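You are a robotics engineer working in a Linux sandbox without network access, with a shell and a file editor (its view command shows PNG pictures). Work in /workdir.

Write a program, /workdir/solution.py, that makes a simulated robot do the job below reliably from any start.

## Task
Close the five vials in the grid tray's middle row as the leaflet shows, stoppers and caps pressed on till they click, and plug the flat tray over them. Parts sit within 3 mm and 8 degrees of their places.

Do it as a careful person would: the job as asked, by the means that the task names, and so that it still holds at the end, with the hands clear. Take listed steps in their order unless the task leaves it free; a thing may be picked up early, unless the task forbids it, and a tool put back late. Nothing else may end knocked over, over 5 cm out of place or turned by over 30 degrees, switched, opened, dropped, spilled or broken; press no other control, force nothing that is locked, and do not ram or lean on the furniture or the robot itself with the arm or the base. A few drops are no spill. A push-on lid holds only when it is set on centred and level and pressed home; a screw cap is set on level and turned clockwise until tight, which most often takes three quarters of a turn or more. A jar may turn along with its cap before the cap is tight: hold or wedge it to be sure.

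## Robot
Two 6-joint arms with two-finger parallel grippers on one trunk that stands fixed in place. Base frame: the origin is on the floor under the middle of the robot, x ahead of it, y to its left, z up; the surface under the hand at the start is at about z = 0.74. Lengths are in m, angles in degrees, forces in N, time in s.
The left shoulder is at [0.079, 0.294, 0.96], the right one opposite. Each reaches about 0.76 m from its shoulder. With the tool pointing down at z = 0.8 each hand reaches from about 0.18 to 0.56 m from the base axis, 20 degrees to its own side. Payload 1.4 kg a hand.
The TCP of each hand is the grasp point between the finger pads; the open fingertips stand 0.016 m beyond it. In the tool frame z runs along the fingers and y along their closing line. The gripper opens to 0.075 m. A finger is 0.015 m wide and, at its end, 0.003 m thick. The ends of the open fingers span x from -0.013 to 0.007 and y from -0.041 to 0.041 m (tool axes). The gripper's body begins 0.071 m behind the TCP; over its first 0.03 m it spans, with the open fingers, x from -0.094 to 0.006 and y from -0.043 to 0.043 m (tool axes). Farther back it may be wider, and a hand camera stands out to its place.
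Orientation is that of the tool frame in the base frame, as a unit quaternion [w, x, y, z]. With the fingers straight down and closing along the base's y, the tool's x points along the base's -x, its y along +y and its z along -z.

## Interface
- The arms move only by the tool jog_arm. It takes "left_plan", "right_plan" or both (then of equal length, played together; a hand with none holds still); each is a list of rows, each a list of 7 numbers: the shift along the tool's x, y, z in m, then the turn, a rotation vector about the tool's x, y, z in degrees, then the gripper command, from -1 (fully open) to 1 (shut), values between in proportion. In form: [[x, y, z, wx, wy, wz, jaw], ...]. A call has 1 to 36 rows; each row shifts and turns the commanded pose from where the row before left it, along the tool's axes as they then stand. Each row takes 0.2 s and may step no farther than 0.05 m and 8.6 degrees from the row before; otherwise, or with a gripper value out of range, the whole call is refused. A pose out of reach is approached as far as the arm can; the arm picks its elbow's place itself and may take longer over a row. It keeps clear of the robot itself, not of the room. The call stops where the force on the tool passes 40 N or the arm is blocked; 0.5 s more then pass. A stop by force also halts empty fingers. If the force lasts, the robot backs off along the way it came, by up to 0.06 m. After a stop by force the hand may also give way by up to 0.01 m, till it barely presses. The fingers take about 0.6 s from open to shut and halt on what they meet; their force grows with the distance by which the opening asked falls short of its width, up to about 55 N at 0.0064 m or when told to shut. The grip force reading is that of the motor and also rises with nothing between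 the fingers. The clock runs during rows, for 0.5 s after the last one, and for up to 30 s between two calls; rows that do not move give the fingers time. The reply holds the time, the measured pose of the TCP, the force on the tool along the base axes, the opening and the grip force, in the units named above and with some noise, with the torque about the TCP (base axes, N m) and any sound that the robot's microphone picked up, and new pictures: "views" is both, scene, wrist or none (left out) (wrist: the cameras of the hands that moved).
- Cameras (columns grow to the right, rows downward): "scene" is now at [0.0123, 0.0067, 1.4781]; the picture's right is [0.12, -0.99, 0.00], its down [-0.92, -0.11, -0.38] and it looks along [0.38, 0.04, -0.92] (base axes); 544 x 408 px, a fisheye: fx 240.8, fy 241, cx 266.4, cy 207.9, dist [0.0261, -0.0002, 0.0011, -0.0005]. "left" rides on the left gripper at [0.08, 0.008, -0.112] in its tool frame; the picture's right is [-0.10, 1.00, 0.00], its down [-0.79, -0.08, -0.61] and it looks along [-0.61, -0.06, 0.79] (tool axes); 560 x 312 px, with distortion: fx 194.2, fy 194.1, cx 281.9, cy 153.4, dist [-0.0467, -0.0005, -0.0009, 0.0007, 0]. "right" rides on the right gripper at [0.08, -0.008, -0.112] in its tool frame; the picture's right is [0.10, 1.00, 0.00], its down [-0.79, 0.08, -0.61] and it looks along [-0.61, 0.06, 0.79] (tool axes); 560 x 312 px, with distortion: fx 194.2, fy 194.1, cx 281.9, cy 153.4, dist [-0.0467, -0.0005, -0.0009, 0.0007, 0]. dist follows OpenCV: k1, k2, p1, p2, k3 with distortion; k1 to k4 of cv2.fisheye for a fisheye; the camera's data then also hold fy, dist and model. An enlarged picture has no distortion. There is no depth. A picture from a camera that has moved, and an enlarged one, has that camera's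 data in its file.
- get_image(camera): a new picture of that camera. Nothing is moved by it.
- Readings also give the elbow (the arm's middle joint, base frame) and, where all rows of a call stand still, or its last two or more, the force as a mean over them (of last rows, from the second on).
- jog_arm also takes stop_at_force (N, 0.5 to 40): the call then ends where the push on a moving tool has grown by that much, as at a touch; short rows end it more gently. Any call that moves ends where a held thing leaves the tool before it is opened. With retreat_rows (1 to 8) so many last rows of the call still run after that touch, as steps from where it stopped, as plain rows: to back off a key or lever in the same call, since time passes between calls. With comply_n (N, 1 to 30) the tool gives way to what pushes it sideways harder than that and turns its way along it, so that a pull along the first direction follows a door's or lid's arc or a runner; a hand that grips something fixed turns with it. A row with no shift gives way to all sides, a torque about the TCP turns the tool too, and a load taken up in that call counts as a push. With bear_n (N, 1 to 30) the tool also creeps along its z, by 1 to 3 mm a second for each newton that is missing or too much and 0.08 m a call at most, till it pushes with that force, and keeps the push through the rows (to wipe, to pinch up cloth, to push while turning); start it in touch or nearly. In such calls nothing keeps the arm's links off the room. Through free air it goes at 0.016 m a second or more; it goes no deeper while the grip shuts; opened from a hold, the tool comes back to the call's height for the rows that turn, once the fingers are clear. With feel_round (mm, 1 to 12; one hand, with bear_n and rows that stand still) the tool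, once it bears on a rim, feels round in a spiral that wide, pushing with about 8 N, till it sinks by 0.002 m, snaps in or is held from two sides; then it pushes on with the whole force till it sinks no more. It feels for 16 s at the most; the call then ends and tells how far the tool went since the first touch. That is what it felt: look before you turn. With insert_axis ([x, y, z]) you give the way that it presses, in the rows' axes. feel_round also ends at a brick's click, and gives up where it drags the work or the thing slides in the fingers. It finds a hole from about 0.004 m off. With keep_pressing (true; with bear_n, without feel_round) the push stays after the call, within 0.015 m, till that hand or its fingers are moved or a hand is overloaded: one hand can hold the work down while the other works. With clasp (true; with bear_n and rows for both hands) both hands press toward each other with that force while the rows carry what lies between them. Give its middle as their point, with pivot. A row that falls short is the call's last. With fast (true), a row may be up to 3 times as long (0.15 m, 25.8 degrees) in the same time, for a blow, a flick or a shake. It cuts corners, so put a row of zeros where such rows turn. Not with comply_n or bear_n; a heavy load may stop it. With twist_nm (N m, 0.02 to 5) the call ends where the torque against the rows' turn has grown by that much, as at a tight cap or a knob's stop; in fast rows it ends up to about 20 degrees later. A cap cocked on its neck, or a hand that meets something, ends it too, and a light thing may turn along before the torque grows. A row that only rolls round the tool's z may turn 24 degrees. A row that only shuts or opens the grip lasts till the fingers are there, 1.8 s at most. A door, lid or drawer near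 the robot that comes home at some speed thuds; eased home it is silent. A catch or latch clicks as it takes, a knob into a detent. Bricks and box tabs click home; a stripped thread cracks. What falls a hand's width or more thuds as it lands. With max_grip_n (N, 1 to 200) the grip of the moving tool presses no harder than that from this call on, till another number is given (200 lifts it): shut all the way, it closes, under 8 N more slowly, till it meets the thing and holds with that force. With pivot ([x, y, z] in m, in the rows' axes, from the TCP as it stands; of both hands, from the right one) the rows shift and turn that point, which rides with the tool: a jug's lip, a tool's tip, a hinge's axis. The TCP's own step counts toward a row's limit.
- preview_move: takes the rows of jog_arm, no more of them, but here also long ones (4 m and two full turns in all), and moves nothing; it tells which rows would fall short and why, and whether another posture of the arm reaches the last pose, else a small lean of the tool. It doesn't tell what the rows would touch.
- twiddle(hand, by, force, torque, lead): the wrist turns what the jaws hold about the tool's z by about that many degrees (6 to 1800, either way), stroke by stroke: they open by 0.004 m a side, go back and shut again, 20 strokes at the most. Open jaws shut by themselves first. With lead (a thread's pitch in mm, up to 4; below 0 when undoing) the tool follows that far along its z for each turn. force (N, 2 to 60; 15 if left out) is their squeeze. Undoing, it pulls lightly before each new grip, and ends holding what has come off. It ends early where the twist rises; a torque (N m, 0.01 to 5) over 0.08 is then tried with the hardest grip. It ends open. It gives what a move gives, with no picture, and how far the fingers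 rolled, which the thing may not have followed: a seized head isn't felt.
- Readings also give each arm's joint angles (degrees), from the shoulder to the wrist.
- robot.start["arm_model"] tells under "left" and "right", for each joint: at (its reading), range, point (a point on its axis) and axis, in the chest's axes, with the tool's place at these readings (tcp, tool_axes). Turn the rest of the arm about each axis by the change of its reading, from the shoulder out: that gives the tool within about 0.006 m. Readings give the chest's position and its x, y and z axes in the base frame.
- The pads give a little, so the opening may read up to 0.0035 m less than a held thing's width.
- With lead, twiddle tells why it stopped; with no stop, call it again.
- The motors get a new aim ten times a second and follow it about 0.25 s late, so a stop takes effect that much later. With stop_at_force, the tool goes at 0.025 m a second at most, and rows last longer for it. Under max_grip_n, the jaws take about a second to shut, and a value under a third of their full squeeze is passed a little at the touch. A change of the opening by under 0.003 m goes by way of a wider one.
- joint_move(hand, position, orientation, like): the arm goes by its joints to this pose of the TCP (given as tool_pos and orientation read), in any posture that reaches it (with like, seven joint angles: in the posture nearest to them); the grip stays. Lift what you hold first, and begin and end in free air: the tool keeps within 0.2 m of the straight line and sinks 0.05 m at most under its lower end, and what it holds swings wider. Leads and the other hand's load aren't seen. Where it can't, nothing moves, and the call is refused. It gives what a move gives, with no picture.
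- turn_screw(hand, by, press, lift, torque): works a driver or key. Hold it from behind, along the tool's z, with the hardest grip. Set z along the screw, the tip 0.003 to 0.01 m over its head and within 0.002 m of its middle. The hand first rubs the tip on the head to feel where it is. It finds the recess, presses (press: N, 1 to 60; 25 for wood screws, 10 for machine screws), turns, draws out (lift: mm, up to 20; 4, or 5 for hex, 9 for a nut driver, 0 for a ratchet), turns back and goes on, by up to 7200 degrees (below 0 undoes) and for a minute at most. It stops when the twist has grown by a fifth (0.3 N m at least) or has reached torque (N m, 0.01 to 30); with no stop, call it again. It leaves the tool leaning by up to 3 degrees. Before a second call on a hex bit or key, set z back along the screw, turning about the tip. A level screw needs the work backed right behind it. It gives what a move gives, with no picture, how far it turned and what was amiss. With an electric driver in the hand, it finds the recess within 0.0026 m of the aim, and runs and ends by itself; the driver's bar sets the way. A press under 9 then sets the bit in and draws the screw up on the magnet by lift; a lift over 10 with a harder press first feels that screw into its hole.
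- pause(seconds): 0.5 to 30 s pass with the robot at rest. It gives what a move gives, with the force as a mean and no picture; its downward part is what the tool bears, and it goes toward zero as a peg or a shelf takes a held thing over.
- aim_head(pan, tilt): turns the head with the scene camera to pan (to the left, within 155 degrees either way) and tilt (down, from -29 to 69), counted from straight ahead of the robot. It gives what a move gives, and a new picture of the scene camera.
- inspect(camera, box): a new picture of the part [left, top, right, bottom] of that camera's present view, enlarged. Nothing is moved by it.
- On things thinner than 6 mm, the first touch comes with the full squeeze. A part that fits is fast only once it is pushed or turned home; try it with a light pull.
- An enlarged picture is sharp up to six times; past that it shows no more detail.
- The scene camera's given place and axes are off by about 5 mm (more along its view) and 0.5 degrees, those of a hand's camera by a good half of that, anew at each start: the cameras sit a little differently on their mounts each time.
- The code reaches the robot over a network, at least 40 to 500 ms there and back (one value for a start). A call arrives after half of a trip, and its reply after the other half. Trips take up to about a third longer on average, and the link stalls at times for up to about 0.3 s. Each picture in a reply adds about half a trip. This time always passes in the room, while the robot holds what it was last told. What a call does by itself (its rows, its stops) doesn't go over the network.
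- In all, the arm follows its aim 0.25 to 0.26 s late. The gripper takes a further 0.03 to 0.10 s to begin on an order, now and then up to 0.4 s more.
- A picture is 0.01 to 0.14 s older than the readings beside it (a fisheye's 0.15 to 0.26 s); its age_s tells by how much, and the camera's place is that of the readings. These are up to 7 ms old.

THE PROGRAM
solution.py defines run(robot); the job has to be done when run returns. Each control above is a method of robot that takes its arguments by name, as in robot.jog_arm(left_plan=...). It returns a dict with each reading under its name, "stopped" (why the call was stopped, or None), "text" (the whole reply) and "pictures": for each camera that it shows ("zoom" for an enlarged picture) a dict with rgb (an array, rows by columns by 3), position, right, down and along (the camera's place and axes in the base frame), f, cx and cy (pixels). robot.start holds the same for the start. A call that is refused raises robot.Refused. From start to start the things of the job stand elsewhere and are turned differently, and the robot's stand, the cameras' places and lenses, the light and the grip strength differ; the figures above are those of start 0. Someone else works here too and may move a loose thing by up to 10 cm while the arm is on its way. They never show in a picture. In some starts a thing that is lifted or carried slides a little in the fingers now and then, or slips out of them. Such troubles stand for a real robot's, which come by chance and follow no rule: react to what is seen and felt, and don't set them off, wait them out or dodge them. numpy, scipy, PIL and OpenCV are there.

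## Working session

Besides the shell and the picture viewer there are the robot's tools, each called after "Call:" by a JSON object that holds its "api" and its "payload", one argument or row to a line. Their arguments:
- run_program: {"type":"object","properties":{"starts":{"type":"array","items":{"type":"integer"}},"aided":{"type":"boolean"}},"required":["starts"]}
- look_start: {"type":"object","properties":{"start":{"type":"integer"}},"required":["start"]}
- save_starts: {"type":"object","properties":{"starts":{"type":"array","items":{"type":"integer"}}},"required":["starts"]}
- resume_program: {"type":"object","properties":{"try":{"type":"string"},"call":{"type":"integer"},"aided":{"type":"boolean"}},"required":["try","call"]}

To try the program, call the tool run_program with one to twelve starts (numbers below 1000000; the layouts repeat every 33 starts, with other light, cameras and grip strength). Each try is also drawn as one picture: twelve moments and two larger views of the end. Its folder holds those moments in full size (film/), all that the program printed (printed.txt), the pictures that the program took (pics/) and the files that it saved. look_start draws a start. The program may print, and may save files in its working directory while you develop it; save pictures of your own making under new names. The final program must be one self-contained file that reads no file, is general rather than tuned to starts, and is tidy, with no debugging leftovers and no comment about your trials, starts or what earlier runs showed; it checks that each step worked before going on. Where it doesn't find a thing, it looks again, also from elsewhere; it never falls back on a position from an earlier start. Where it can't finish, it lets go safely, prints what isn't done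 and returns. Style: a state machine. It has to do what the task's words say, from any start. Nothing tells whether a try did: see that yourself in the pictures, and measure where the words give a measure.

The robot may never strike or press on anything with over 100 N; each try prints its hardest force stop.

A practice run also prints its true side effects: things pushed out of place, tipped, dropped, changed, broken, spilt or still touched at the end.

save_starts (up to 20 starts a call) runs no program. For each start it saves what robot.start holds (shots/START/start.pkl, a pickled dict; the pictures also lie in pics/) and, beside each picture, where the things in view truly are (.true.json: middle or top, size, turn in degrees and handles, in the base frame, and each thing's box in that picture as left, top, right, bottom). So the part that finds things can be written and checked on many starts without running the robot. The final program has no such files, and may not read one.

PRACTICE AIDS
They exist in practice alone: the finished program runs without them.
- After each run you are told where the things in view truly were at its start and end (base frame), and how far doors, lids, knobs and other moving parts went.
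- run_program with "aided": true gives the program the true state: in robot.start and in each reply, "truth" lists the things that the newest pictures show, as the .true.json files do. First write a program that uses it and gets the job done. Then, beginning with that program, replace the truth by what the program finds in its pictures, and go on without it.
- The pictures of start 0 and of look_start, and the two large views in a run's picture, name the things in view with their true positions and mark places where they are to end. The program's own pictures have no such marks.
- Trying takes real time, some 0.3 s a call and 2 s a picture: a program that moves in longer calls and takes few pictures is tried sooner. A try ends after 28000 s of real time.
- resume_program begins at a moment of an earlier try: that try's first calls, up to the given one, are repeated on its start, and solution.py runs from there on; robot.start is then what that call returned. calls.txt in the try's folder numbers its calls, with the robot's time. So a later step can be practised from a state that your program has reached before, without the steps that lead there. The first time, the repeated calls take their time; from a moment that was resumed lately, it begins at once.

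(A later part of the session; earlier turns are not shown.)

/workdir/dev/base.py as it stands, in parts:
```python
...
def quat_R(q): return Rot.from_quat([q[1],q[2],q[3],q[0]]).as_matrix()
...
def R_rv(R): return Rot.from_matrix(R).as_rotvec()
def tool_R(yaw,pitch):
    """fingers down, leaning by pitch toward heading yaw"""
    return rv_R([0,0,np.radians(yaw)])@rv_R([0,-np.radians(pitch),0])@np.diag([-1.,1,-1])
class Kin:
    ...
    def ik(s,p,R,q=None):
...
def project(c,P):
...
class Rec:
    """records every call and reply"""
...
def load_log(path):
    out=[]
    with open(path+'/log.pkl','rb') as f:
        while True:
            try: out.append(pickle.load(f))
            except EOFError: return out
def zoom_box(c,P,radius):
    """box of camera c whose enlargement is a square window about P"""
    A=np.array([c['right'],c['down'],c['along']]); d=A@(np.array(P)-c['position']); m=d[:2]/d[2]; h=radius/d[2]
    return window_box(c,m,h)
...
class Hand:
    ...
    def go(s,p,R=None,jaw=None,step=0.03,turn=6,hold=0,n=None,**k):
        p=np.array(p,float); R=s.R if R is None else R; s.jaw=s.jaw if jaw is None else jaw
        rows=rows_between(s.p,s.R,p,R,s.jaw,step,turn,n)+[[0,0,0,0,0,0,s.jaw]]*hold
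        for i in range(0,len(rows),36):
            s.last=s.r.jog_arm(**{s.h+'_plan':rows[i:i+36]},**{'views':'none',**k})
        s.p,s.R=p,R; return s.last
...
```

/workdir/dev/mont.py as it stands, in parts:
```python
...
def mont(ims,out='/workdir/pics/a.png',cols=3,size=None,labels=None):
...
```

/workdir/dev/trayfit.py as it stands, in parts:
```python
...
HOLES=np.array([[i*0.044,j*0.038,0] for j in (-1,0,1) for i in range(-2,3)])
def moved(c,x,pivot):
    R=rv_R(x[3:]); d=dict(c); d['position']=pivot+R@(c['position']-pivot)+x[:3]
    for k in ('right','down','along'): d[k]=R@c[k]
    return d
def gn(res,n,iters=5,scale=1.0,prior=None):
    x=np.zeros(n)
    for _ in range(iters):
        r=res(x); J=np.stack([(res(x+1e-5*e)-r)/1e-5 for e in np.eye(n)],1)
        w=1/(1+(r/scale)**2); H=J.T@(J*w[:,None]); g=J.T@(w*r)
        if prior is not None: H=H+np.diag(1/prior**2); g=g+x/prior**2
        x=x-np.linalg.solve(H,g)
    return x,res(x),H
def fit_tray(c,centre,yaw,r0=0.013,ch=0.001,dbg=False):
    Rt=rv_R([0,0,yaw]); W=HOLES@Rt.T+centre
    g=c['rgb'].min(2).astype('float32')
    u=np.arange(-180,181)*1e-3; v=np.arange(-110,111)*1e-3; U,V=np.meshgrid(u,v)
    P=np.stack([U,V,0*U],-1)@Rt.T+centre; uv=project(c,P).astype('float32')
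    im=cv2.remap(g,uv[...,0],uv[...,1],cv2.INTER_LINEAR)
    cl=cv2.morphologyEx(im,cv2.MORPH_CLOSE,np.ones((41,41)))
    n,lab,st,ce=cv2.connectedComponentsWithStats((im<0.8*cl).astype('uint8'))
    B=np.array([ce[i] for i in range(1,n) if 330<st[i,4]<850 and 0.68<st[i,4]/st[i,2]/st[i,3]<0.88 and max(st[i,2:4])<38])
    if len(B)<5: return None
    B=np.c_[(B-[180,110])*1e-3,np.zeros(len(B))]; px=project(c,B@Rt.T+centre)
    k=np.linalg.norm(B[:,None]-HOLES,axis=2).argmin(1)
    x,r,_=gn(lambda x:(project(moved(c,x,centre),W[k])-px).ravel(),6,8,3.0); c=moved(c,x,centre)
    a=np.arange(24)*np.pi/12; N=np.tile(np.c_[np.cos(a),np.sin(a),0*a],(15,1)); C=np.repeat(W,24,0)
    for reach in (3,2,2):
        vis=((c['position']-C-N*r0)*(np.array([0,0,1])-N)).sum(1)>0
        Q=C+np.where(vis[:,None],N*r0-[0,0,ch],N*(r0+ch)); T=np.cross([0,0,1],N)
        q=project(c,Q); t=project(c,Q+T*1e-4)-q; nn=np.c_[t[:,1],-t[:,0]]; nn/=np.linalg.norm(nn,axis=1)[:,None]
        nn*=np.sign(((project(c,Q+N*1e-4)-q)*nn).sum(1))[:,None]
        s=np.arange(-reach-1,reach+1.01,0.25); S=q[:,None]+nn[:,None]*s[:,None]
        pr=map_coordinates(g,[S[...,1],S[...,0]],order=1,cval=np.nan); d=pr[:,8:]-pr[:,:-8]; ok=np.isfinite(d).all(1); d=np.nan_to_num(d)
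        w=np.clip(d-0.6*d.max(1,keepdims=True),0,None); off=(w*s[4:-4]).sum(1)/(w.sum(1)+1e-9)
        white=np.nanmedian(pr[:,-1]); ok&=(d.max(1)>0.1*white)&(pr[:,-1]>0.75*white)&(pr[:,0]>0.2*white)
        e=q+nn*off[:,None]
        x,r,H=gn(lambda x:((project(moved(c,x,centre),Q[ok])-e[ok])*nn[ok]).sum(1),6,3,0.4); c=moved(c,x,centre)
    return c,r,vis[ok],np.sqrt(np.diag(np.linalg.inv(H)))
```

```bash
cd /workdir; python3 - <<'EOF'
s=open('dev/trayfit.py').read()
s=s.replace("""    k=np.linalg.norm(B[:,None]-HOLES,axis=2).argmin(1)
    x,r,_=gn(lambda x:(project(moved(c,x,centre),W[k])-px).ravel(),6,8,3.0); c=moved(c,x,centre)
""","""    b0=B[np.linalg.norm(B-B.mean(0),axis=1).argmin()]; best=None
    for hh in HOLES:
        if np.linalg.norm(hh-b0)>0.05: continue
        k=np.linalg.norm((B+hh-b0)[:,None]-HOLES,axis=2).argmin(1)
        x,r,_=gn(lambda x:(project(moved(c,x+np.r_[Rt@(hh-b0),0,0,0],centre),W[k])-px).ravel(),6,6,3.0,prior=np.array([.02]*3+[.1]*3))
        sc=np.minimum(abs(r),2).sum()+np.linalg.norm(hh-b0)*50
        if best is None or sc<best[0]: best=sc,x+np.r_[Rt@(hh-b0),0,0,0]
    c=moved(c,best[1],centre)
""")
open('dev/trayfit.py','w').write(s)
EOF
python3 dev/t2.py >/dev/null; cat > dev/t3.py <<'EOF'
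import sys; sys.path.insert(0,'dev')
from base import *
np.set_printoptions(suppress=True,linewidth=200,precision=2)
out=pickle.load(open('dev/cal.pkl','rb'))
for key,(D,m,ch) in out.items():
    K=Kin(m,np.array(ch)); D=[d for d in D if d['res']<0.35 and d['n']>150]
    Y=np.array([np.r_[(d['p2']-d['p'])*1e3,np.degrees(R_rv(d['R2']@d['R'].T))] for d in D])
    good=np.linalg.norm(Y[:,:3]-np.median(Y[:,:3],0),axis=1)<20; D=[d for d,g in zip(D,good) if g]; Y=Y[good]
    fk=np.array([np.r_[(K.fk(d['q'])[0]-d['p'])*1e3,np.degrees(R_rv(K.fk(d['q'])[1]@d['R'].T))] for d in D])
    print(key,len(D),'mean',Y.mean(0),'std',Y.std(0),' fk',fk.std(0))
    W=np.array([1,1,1,3,3,3.])
    def feats(d,mode):
        J=K.fk(d['q'],True)[2].copy(); J[:3]*=1e3*np.pi/180; R=d['R']; Z=np.zeros((3,3))
        F=[J,np.block([[R,Z],[Z,R]])*[2,2,2,.3,.3,.3],np.eye(6)[:,[0,1,2,5]]*[.4,.4,.3,.3]]
        if mode>=1:
            q=d['q']; a=q[1]; b=q[1]+q[2]-0.24; cc=q[1]+q[2]+q[3]
            F.append(np.stack([J[:,1]*np.sin(a),J[:,1]*np.sin(b),J[:,2]*np.sin(b),J[:,3]*np.sin(cc),J[:,4]*np.cos(q[4])],1))
        return np.hstack(F)
    for mode in (0,1):
        A=np.array([feats(d,mode) for d in D]); M=(A*W[:,None]).reshape(-1,A.shape[2]); y=(Y*W).ravel()
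        x=np.linalg.solve(M.T@M+0.5*np.eye(M.shape[1]),M.T@y); print('   ',mode,(Y-A@x).std(0),x[:6],x[6:9]*2,x[9:12]*.3,x[16:])
EOF
python3 dev/t3.py
```

```text
(5, 'left') 24 mean [ 6.15  4.81 -5.94  2.62  0.43 -1.67] std [1.57 2.37 1.26 0.46 0.5  0.27]  fk [0.28 0.23 0.29 0.05 0.05 0.08]
    0 [0.96 1.06 1.13 0.22 0.15 0.21] [-0.15  1.4  -1.02  1.31  1.3  -2.25] [-3.11  1.32  1.21] [ 0.04 -0.03  0.18] []
    1 [0.91 1.06 0.95 0.23 0.18 0.21] [-0.15  0.37 -0.97  1.33  1.3  -2.25] [-2.52  1.38  1.73] [ 0.03 -0.02  0.18] [-0.55  1.5  -0.44  0.64 -0.2 ]
(5, 'right') 26 mean [ -0.89 -11.28  -6.52  -2.46   1.4    1.76] std [1.7  2.62 2.58 0.41 0.25 0.14]  fk [0.3  0.22 0.34 0.04 0.06 0.07]
    0 [0.99 1.41 1.06 0.15 0.17 0.17] [-0.67  1.34 -0.98  2.03  0.25 -1.77] [ 3.44  1.58 -4.92] [-0.5   0.34 -0.19] []
    1 [0.87 1.42 0.84 0.18 0.16 0.16] [-0.67  1.07 -1.27  1.92  0.36 -1.76] [ 4.1   1.81 -3.31] [-0.61  0.25 -0.19] [-0.31  0.51 -0.17  1.3   0.16]
(1, 'left') 28 mean [ 0.19  3.54 -5.57 -2.48  1.45  1.58] std [1.56 1.21 1.82 0.48 0.52 0.56]  fk [0.28 0.28 0.35 0.06 0.08 0.06]
    0 [0.95 0.94 1.58 0.27 0.13 0.23] [-1.11  0.07  0.42 -0.19 -2.11  1.93] [ 0.09 -0.52  3.03] [ 0.15 -0.19 -0.17] []
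    1 [0.78 0.97 1.32 0.22 0.13 0.23] [-1.11 -1.35 -1.03 -0.47 -2.12  1.92] [ 0.26 -0.48  4.95] [ 0.14 -0.3  -0.17] [0.67 0.49 1.91 0.94 0.47]
(1, 'right') 24 mean [-0.87  5.56  8.08  1.04 -4.66  0.24] std [1.95 1.52 2.47 0.38 0.21 0.22]  fk [0.26 0.3  0.24 0.04 0.05 0.06]
    0 [0.91 1.59 1.85 0.3  0.14 0.16] [ 1.28 -2.04  2.2  -3.94  1.2  -0.43] [ 3.12 -3.91  1.39] [ 0.08 -0.76  0.03] []
    1 [0.94 1.64 0.91 0.26 0.19 0.13] [ 1.3  -2.96  1.32 -4.05  1.27 -0.44] [ 2.79 -3.82  4.48] [ 0.02 -0.95  0.03] [ 1.81 -1.23  1.76  0.63  1.11]
(4, 'left') 24 mean [ 3.11  6.16 -5.36  0.47  1.5  -1.94] std [1.33 2.   1.07 0.6  0.46 0.23]  fk [0.18 0.35 0.27 0.05 0.06 0.06]
    0 [0.78 1.02 0.87 0.2  0.13 0.21] [-0.85  0.9  -0.6   1.16 -1.21 -2.21] [-1.99  1.41  1.01] [ 0.06 -0.01  0.17] []
    1 [0.66 1.06 0.7  0.2  0.12 0.21] [-0.86  0.19 -0.93  1.17 -1.23 -2.19] [-1.71  1.46  1.65] [ 0.03 -0.05  0.17] [-0.48  1.15 -0.    0.75  0.03]
(4, 'right') 24 mean [-6.37  8.04  3.99  1.43 -1.99 -1.34] std [1.36 1.22 1.48 0.68 0.27 0.21]  fk [0.28 0.29 0.24 0.05 0.06 0.07]
    0 [0.73 1.34 1.22 0.29 0.15 0.2 ] [ 1.18 -1.15  1.68 -2.73  1.14  1.89] [ 1.71  1.06 -0.51] [ 0.18 -0.1   0.15] []
    1 [0.71 1.32 0.63 0.21 0.16 0.14] [ 1.23 -1.88  0.5  -2.9   1.26  1.84] [1.13 0.95 2.57] [ 0.05 -0.38  0.15] [ 1.27 -0.91  1.84  1.01  1.17]
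(7, 'left') 24 mean [-3.21  3.58 -0.57  0.45  0.99 -0.46] std [1.01 2.08 1.39 0.3  0.28 0.19]  fk [0.24 0.24 0.3  0.04 0.06 0.06]
    0 [0.69 0.84 0.75 0.17 0.17 0.19] [-0.46  0.52 -0.28  0.7  -0.43 -0.61] [ 2.19 -0.97 -4.04] [-0.17  0.12  0.08] []
    1 [0.63 0.84 0.7  0.17 0.16 0.18] [-0.47 -0.2  -0.45  0.75 -0.44 -0.59] [ 2.39 -0.95 -3.03] [-0.19  0.04  0.07] [-0.17  0.85 -0.08  0.74  0.2 ]
(7, 'right') 23 mean [-3.39  4.54  5.45  0.35 -2.73  5.46] std [2.31 0.87 1.54 0.86 0.88 0.19]  fk [0.17 0.25 0.36 0.06 0.07 0.05]
    0 [0.81 0.94 1.28 0.23 0.1  0.22] [ 0.59 -1.31  1.93 -2.84 -0.9  -4.6 ] [ 1.58  0.48 -2.15] [-0.17 -0.26 -0.42] []
    1 [0.81 0.92 0.96 0.21 0.13 0.17] [ 0.59 -1.64  1.08 -2.87 -0.9  -4.66] [ 1.03  0.51 -0.05] [-0.19 -0.54 -0.43] [ 1.09 -0.93  1.21  0.8   0.97]
```

```bash
cd /workdir; cat > dev/t3.py <<'EOF'
import sys; sys.path.insert(0,'dev')
from base import *
np.set_printoptions(suppress=True,linewidth=220,precision=2)
out=pickle.load(open('dev/cal.pkl','rb'))
for key,(D,m,ch) in out.items():
    K=Kin(m,np.array(ch)); h=key[1]
    L=[r for n,k,r in load_log(f'runs/007_start{key[0]}') if h+'_plan' in k]
    for d in D:
        i=[i for i,r in enumerate(L) if np.allclose(r[h+'_tool_pos'],d['p'])][0]; pr=L[i-1]
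        v=np.r_[d['p']-pr[h+'_tool_pos'],R_rv(d['R']@quat_R(pr[h+'_orientation']).T)]
        J=K.fk(d['q'],True)[2]; d['dq']=np.linalg.solve(J,v); d['tau']=J.T@np.r_[d['F'],d['T']]
    D=[d for d in D if d['res']<0.35 and d['n']>150]
    Y=np.array([np.r_[(d['p2']-d['p'])*1e3,np.degrees(R_rv(d['R2']@d['R'].T))] for d in D])
    good=np.linalg.norm(Y[:,:3]-np.median(Y[:,:3],0),axis=1)<20; D=[d for d,g in zip(D,good) if g]; Y=Y[good]
    print(key,len(D),'tau',np.median([abs(d['tau']) for d in D],0))
    W=np.array([1,1,1,3,3,3.])
    def feats(d,mode):
        J=K.fk(d['q'],True)[2].copy(); J[:3]*=1e3*np.pi/180; R=d['R']; Z=np.zeros((3,3))
        F=[J,np.block([[R,Z],[Z,R]])*[2,2,2,.3,.3,.3],np.eye(6)[:,[0,1,2,5]]*[.4,.4,.3,.3]]
        q=d['q']; a=q[1]; b=q[1]+q[2]-0.24; cc=q[1]+q[2]+q[3]
        F.append(np.stack([J[:,1]*np.sin(a),J[:,1]*np.sin(b),J[:,2]*np.sin(b),J[:,3]*np.sin(cc),J[:,4]*np.cos(q[4])],1))
        if mode==1: F.append(J*np.tanh(d['dq']/0.02))
        if mode==2: F.append(J*d['tau'])
        return np.hstack(F)
    for mode in (1,2):
        A=np.array([feats(d,mode) for d in D]); M=(A*W[:,None]).reshape(-1,A.shape[2]); y=(Y*W).ravel()
        x=np.linalg.solve(M.T@M+0.2*np.eye(M.shape[1]),M.T@y); print('   ',mode,(Y-A@x).std(0),x[6:9]*2,x[16:21],x[21:])
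EOF
python3 dev/t3.py
```

```text
(5, 'left') 24 tau [0.15 0.63 1.62 1.19 0.06 0.12]
    1 [0.58 0.73 0.91 0.22 0.15 0.18] [-3.25  1.42  1.26] [-0.41  1.51 -0.25  0.62  0.26] [-0.16 -0.02  0.03  0.04 -0.05 -0.08]
    2 [0.78 0.96 0.89 0.21 0.15 0.2 ] [-2.24  1.45  2.49] [-0.17  1.62 -0.35  0.85  0.  ] [ 0.21  0.05 -0.08  0.09 -0.37  0.35]
(5, 'right') 26 tau [0.29 1.04 2.26 1.78 0.13 0.16]
    1 [0.72 0.93 0.71 0.17 0.14 0.15] [ 4.54  2.07 -3.96] [-0.13 -0.01 -0.2   1.42 -0.12] [-0.12 -0.08 -0.04  0.06 -0.05 -0.08]
    2 [0.89 1.29 0.75 0.16 0.15 0.15] [ 4.58  1.62 -3.73] [-0.17  0.07  0.71  1.16  0.18] [ 0.07  0.03 -0.05  0.04  0.26  0.31]
(1, 'left') 28 tau [0.41 0.69 2.23 1.69 0.14 0.14]
    1 [0.76 0.79 1.14 0.18 0.12 0.19] [ 0.21 -0.2   4.88] [1.   0.34 1.45 1.2  0.5 ] [-0.07 -0.09  0.   -0.04 -0.1   0.02]
    2 [0.71 0.94 1.05 0.2  0.17 0.24] [-0.16 -0.2   4.91] [0.79 0.04 1.88 1.15 0.68] [ 0.03  0.13 -0.12  0.14  0.11 -0.27]
(1, 'right') 24 tau [0.33 0.83 2.32 1.74 0.12 0.15]
    1 [0.84 1.4  0.78 0.23 0.19 0.12] [ 2.25 -3.74  5.  ] [ 1.93 -0.6   1.16  1.09  0.87] [ 0.01 -0.08 -0.03  0.07 -0.1  -0.  ]
    2 [0.83 1.44 0.85 0.22 0.16 0.14] [ 2.3  -3.76  5.12] [ 1.8  -0.71  1.09  1.02  1.18] [ 0.02 -0.04  0.01  0.    0.41 -0.12]
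(4, 'left') 24 tau [0.15 0.84 2.06 1.51 0.1  0.14]
    1 [0.57 0.94 0.64 0.19 0.11 0.18] [-2.07  1.52  1.33] [-0.23  1.15  0.11  0.76  0.29] [-0.08 -0.05  0.01  0.   -0.05 -0.09]
    2 [0.58 1.02 0.61 0.19 0.13 0.17] [-2.01  1.53  1.8 ] [-0.26  1.13  0.12  0.85  0.36] [ 0.19  0.04 -0.06  0.06  0.04  0.27]
(4, 'right') 24 tau [0.24 0.96 1.83 1.41 0.07 0.1 ]
    1 [0.61 1.17 0.55 0.19 0.14 0.14] [0.55 1.17 2.6 ] [ 1.39 -0.89  1.9   1.24  1.04] [-0.03 -0.04  0.02  0.03 -0.11  0.02]
    2 [0.64 1.22 0.56 0.18 0.15 0.15] [0.55 1.03 2.93] [ 1.27 -0.82  2.03  1.26  1.38] [-0.02  0.02 -0.03  0.02  0.44 -0.29]
(7, 'left') 24 tau [0.12 0.87 2.26 1.75 0.09 0.12]
    1 [0.5  0.69 0.69 0.15 0.14 0.15] [ 2.01 -0.88 -3.83] [-0.08  0.99 -0.03  0.66  0.36] [-0.09 -0.03  0.02  0.01 -0.06 -0.09]
    2 [0.54 0.87 0.64 0.16 0.15 0.17] [ 2.74 -0.73 -2.67] [ 0.09  0.79 -0.21  0.82  0.19] [-0.03  0.05 -0.04  0.02  0.3   0.26]
(7, 'right') 23 tau [0.14 1.05 2.41 2.12 0.09 0.12]
    1 [0.67 0.92 0.85 0.18 0.11 0.15] [ 0.62  0.76 -0.49] [ 1.45 -1.12  0.89  0.82  0.97] [-0.05 -0.09 -0.04 -0.03 -0.07 -0.04]
    2 [0.65 0.81 0.86 0.19 0.14 0.15] [ 0.51  0.7  -0.65] [ 1.15 -0.6   1.18  0.94  1.39] [ 0.14 -0.01 -0.04  0.05  0.45  0.07]
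```

```bash
cd /workdir
cat > solution.py <<'EOF'
import sys; sys.path.insert(0,'/workdir/dev')
from base import *
def run(robot):
    robot=Rec(robot); L=Hand(robot,'left'); Rh=Hand(robot,'right')
    Rh.go([0.16,-0.55,1.02],tool_R(-65,0))
    K=Kin(robot.start['arm_model']['left'],np.array(robot.start['chest position']))
    L.go([0.53,0.1,0.85],tool_R(-20,25),hold=3,jaw=1)
    q,_=K.ik(L.p,L.R)
    for j,st in enumerate((0.05,0.06,0.08,0.12,0.15)):
        for sg,n in ((1,10),(-1,20),(1,10)):
            for i in range(n):
                q[j]+=np.radians(st*sg); L.go(*K.fk(q))
    for ax in range(3):
        for sg,n in ((1,10),(-1,20),(1,10)):
            for i in range(n): L.go(L.p+np.eye(3)[ax]*0.0005*sg)
    L.go([0.55,0.105,0.80],hold=2)
    for i in range(30):
        r=L.go(L.p-[0,0,0.002],hold=1)
        if r['stopped'] or r['left_ft_force'][2]>33: break
    for i in range(12): r=L.go(L.p+[0,0,0.003],hold=1)
    L.go(L.p+[0,0,0.05])
EOF
```

```text
(no output)
```

Call:
{"api": "run_program", "payload": {
  "starts": [7],
  "aided": true
}}

```text
start 7: the program ran to its end; ended at 316 s after 358 calls; force stops 0; side effects: none; picture: runs/008_start7/film.png
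truly, at the start (base frame, m): long white grid tray middle [0.534, 0.081, 0.754], turned -93.0 degrees; powder vial middle [0.405, -0.026, 0.764], turned -21.0 degrees; powder vial middle [0.334, 0.331, 0.764], turned 2.0 degrees; powder vial middle [0.352, 0.193, 0.764], turned -71.0 degrees; powder vial middle [0.366, 0.259, 0.764], turned -57.0 degrees; powder vial middle [0.43, 0.2, 0.764], turned -47.0 degrees; flat white cover tray middle [0.55, -0.261, 0.774], turned -178.0 degrees; long grey stopper middle [0.298, 0.236, 0.746], turned -125.0 degrees; blue vial cap middle [0.311, -0.037, 0.747], turned -39.0 degrees; long grey stopper middle [0.372, 0.374, 0.746], turned 9.0 degrees; blue vial cap middle [0.279, 0.039, 0.747], turned 114.0 degrees; long grey stopper middle [0.442, 0.3, 0.746], turned -108.0 degrees; blue vial cap middle [0.303, -0.134, 0.747], turned 72.0 degrees; long grey stopper middle [0.29, 0.323, 0.746], turned -158.0 degrees; blue vial cap middle [0.295, 0.171, 0.747], turned 139.0 degrees; long grey stopper middle [0.585, 0.36, 0.746], turned -132.0 degrees
truly, at the end (base frame, m): long white grid tray middle [0.535, 0.08, 0.754], turned -93.0 degrees; powder vial middle [0.405, -0.026, 0.764], turned -21.0 degrees; powder vial middle [0.334, 0.331, 0.764], turned 2.0 degrees; powder vial middle [0.352, 0.193, 0.764], turned -71.0 degrees; powder vial middle [0.366, 0.259, 0.764], turned -57.0 degrees; powder vial middle [0.43, 0.2, 0.764], turned -47.0 degrees; flat white cover tray middle [0.55, -0.261, 0.774], turned -178.0 degrees; long grey stopper middle [0.298, 0.236, 0.746], turned -125.0 degrees; blue vial cap middle [0.311, -0.037, 0.747], turned -39.0 degrees; long grey stopper middle [0.372, 0.374, 0.746], turned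 9.0 degrees; blue vial cap middle [0.279, 0.039, 0.747], turned 114.0 degrees; long grey stopper middle [0.442, 0.3, 0.746], turned -108.0 degrees; blue vial cap middle [0.303, -0.134, 0.747], turned 72.0 degrees; long grey stopper middle [0.29, 0.323, 0.746], turned -158.0 degrees; blue vial cap middle [0.295, 0.171, 0.747], turned 139.0 degrees; blue vial cap middle [0.366, -0.122, 0.747], turned -158.0 degrees
```

```bash
cd /workdir; cat > dev/plot.py <<'EOF'
import numpy as np, cv2
COL=[(220,0,0),(0,150,0),(0,0,255),(200,120,0),(160,0,160),(0,160,160),(0,0,0)]
def plot(Y,title='',X=None,w=420,h=260,dots=True):
    Y=np.array(Y,float); Y=Y[:,None] if Y.ndim==1 else Y; X=np.arange(len(Y)) if X is None else np.array(X)
    im=np.full((h,w,3),255,'uint8'); lo,hi=np.nanmin(Y),np.nanmax(Y)+1e-9
    f=lambda x,y:(int(45+(x-X.min())/(np.ptp(X)+1e-9)*(w-55)),int(h-18-(y-lo)/(hi-lo)*(h-40)))
    for v in np.linspace(lo,hi,5): cv2.line(im,f(X.min(),v),f(X.max(),v),(225,)*3); cv2.putText(im,f'{v:.2f}',(0,f(0,v)[1]+4),0,0.38,(0,0,0))
    for v in np.linspace(X.min(),X.max(),4): cv2.putText(im,f'{v:.1f}',(f(v,0)[0]-25,h-3),0,0.38,(0,0,0))
    for k in range(Y.shape[1]):
        P=np.array([f(x,y) for x,y in zip(X,Y[:,k])]); cv2.polylines(im,[P],False,COL[k%7],1,cv2.LINE_AA)
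        if dots:
            for p in P: cv2.circle(im,tuple(map(int,p)),1,COL[k%7],-1)
    cv2.putText(im,title,(50,14),0,0.45,(0,0,0)); return im
EOF
cat > dev/t4.py <<'EOF'
import sys; sys.path.insert(0,'dev')
from base import *; from plot import plot; from mont import mont
L=load_log('runs/008_start7'); K=Kin(L[0][2]['arm_model']['left'],np.array(L[0][2]['chest position']))
L=[r for n,k,r in L[2:]]
P=np.array([r['left_tool_pos'] for r in L])*1e3; F=np.array([r['left_ft_force'] for r in L])
Q=np.degrees([K.ik(np.array(r['left_tool_pos']),quat_R(r['left_orientation']))[0] for r in L])
ims=[plot(Q[40*j:40*j+41]-Q[40*j],f'joint {j+1}') for j in range(5)]
ims+=[plot(P[40*j:40*j+41]-P[40*j],f'axis {j-5}') for j in range(5,8)]
ims+=[plot(P[321:-1]-P[321],'press pos'),plot(F[321:-1],'press F'),plot(Q[321:-1]-Q[321],'press q'),plot(F[200:321],'F free')]
mont(ims,cols=4)
print([r['stopped'] for r in L if r['stopped']],np.mean([r['wall'] for r in L]))
EOF
python3 dev/t4.py
```

```text
[] 0.36445487113226027
```

View /workdir/pics/a.png

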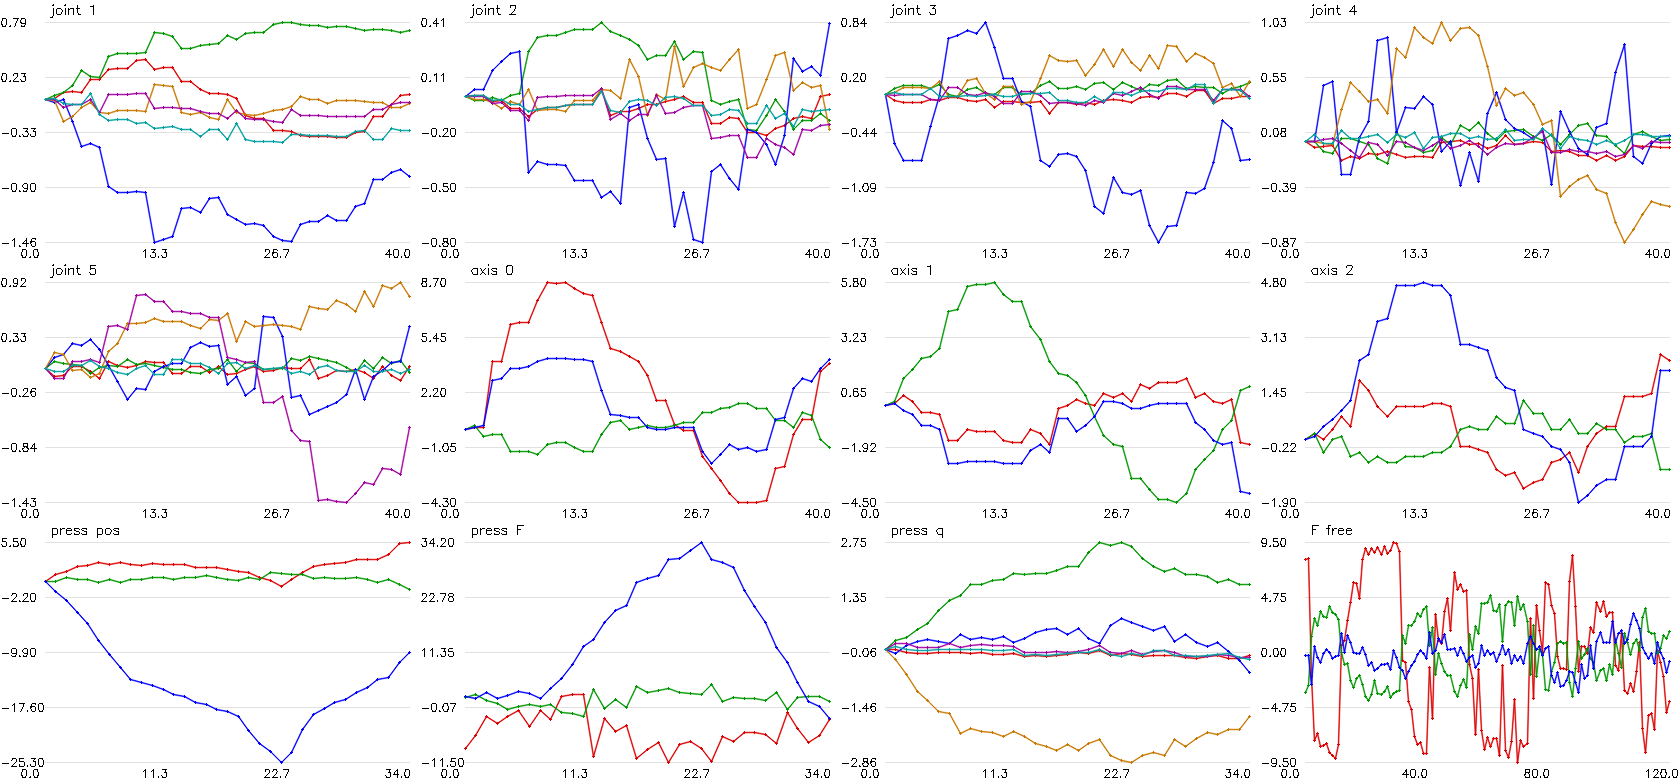

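```bash
cd /workdir
cat > solution.py <<'EOF'
import sys; sys.path.insert(0,'/workdir/dev')
from trayfit import *
def run(robot):
    robot=Rec(robot); L=Hand(robot,'left'); H=Hand(robot,'right')
    L.go([0.16,0.55,1.02],tool_R(65,0))
    ce=np.array([0.569,-0.024,0.768])
    def shots(pts):
        c=H.last['pictures']['right']; f=fit_tray(c,ce,np.radians(-90)); c2=f[0] if f else c
        print(f and (len(f[1]),np.median(abs(f[1]))))
        for P,rad in pts: robot.inspect(camera='right',box=zoom_box(c2,P,rad))
    parts=[([0.475,-0.065,0.746],0.02),([0.45,-0.128,0.747],0.022),([0.421,-0.058,0.764],0.032),([0.569,-0.135,0.768],0.03)]
    H.go([0.43,-0.12,0.9],tool_R(10,30))
    H.go([0.44,-0.11,0.83],tool_R(10,15),hold=5,views='wrist'); shots(parts)
    robot.inspect(camera='right',box=[212,100,352,170])
    H.go([0.44,-0.13,0.81],tool_R(20,50),hold=5,views='wrist'); shots(parts)
    H.go([0.44,-0.13,0.87],tool_R(20,30))
    H.go([0.51,-0.29,0.85],tool_R(0,10),hold=5,views='wrist'); shots([([0.52,-0.36,0.767],0.06)])
EOF
```

```text
(no output)
```

Call:
{"api": "run_program", "payload": {
  "starts": [1],
  "aided": true
}}

```text
start 1: the program ran to its end; ended at 17 s after 16 calls; force stops 0; side effects: none; picture: runs/009_start1/film.png
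truly, at the start (base frame, m): long white grid tray middle [0.569, -0.024, 0.754], turned -90.0 degrees; powder vial middle [0.621, 0.235, 0.764], turned -11.0 degrees; powder vial middle [0.395, 0.147, 0.764], turned -109.0 degrees; powder vial middle [0.654, 0.302, 0.764], turned 175.0 degrees; powder vial middle [0.421, -0.058, 0.764], turned 81.0 degrees; powder vial middle [0.438, 0.307, 0.764], turned 167.0 degrees; flat white cover tray middle [0.637, -0.34, 0.767], turned -166.0 degrees; long grey stopper middle [0.458, 0.005, 0.746], turned 61.0 degrees; blue vial cap middle [0.45, -0.128, 0.747], turned 97.0 degrees; long grey stopper middle [0.47, 0.182, 0.746], turned -37.0 degrees; blue vial cap middle [0.707, -0.219, 0.747], turned 100.0 degrees; long grey stopper middle [0.369, 0.013, 0.746], turned 157.0 degrees; blue vial cap middle [0.443, 0.056, 0.747], turned -70.0 degrees; long grey stopper middle [0.475, -0.065, 0.746], turned -121.0 degrees; blue vial cap middle [0.439, -0.176, 0.747], turned -164.0 degrees; long grey stopper middle [0.577, 0.166, 0.746], turned -154.0 degrees
truly, at the end (base frame, m): long white grid tray middle [0.569, -0.024, 0.754], turned -90.0 degrees; powder vial middle [0.621, 0.235, 0.764], turned -11.0 degrees; powder vial middle [0.395, 0.147, 0.764], turned -109.0 degrees; powder vial middle [0.654, 0.302, 0.764], turned 175.0 degrees; powder vial middle [0.421, -0.058, 0.764], turned 81.0 degrees; powder vial middle [0.438, 0.307, 0.764], turned 167.0 degrees; flat white cover tray middle [0.637, -0.34, 0.767], turned -166.0 degrees; long grey stopper middle [0.458, 0.005, 0.746], turned 61.0 degrees; blue vial cap middle [0.45, -0.128, 0.747], turned 97.0 degrees; long grey stopper middle [0.47, 0.182,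 0.746], turned -37.0 degrees; blue vial cap middle [0.707, -0.219, 0.747], turned 100.0 degrees; long grey stopper middle [0.369, 0.013, 0.746], turned 157.0 degrees; blue vial cap middle [0.443, 0.056, 0.747], turned -70.0 degrees; long grey stopper middle [0.475, -0.065, 0.746], turned -121.0 degrees; blue vial cap middle [0.439, -0.176, 0.747], turned -164.0 degrees; long grey stopper middle [0.577, 0.166, 0.746], turned -154.0 degrees
(265, np.float64(0.11708645352133767))
None
(350, np.float64(0.11113202798263669))
```

```bash
cd /workdir; python3 - <<'EOF'
import sys; sys.path.insert(0,'dev')
from base import *; from mont import mont
L=load_log('runs/009_start1')
Z=[(i,p) for i,(n,k,r) in enumerate(L) if i for p in r.get('pictures',{}).values()]
mont([p['rgb'][::-1,::-1] for i,p in Z if not p.get('model') or i<4],cols=3,labels=[(i,p['f']) for i,p in Z if not p.get('model') or i<4])
EOF
```

```text
(no output)
```

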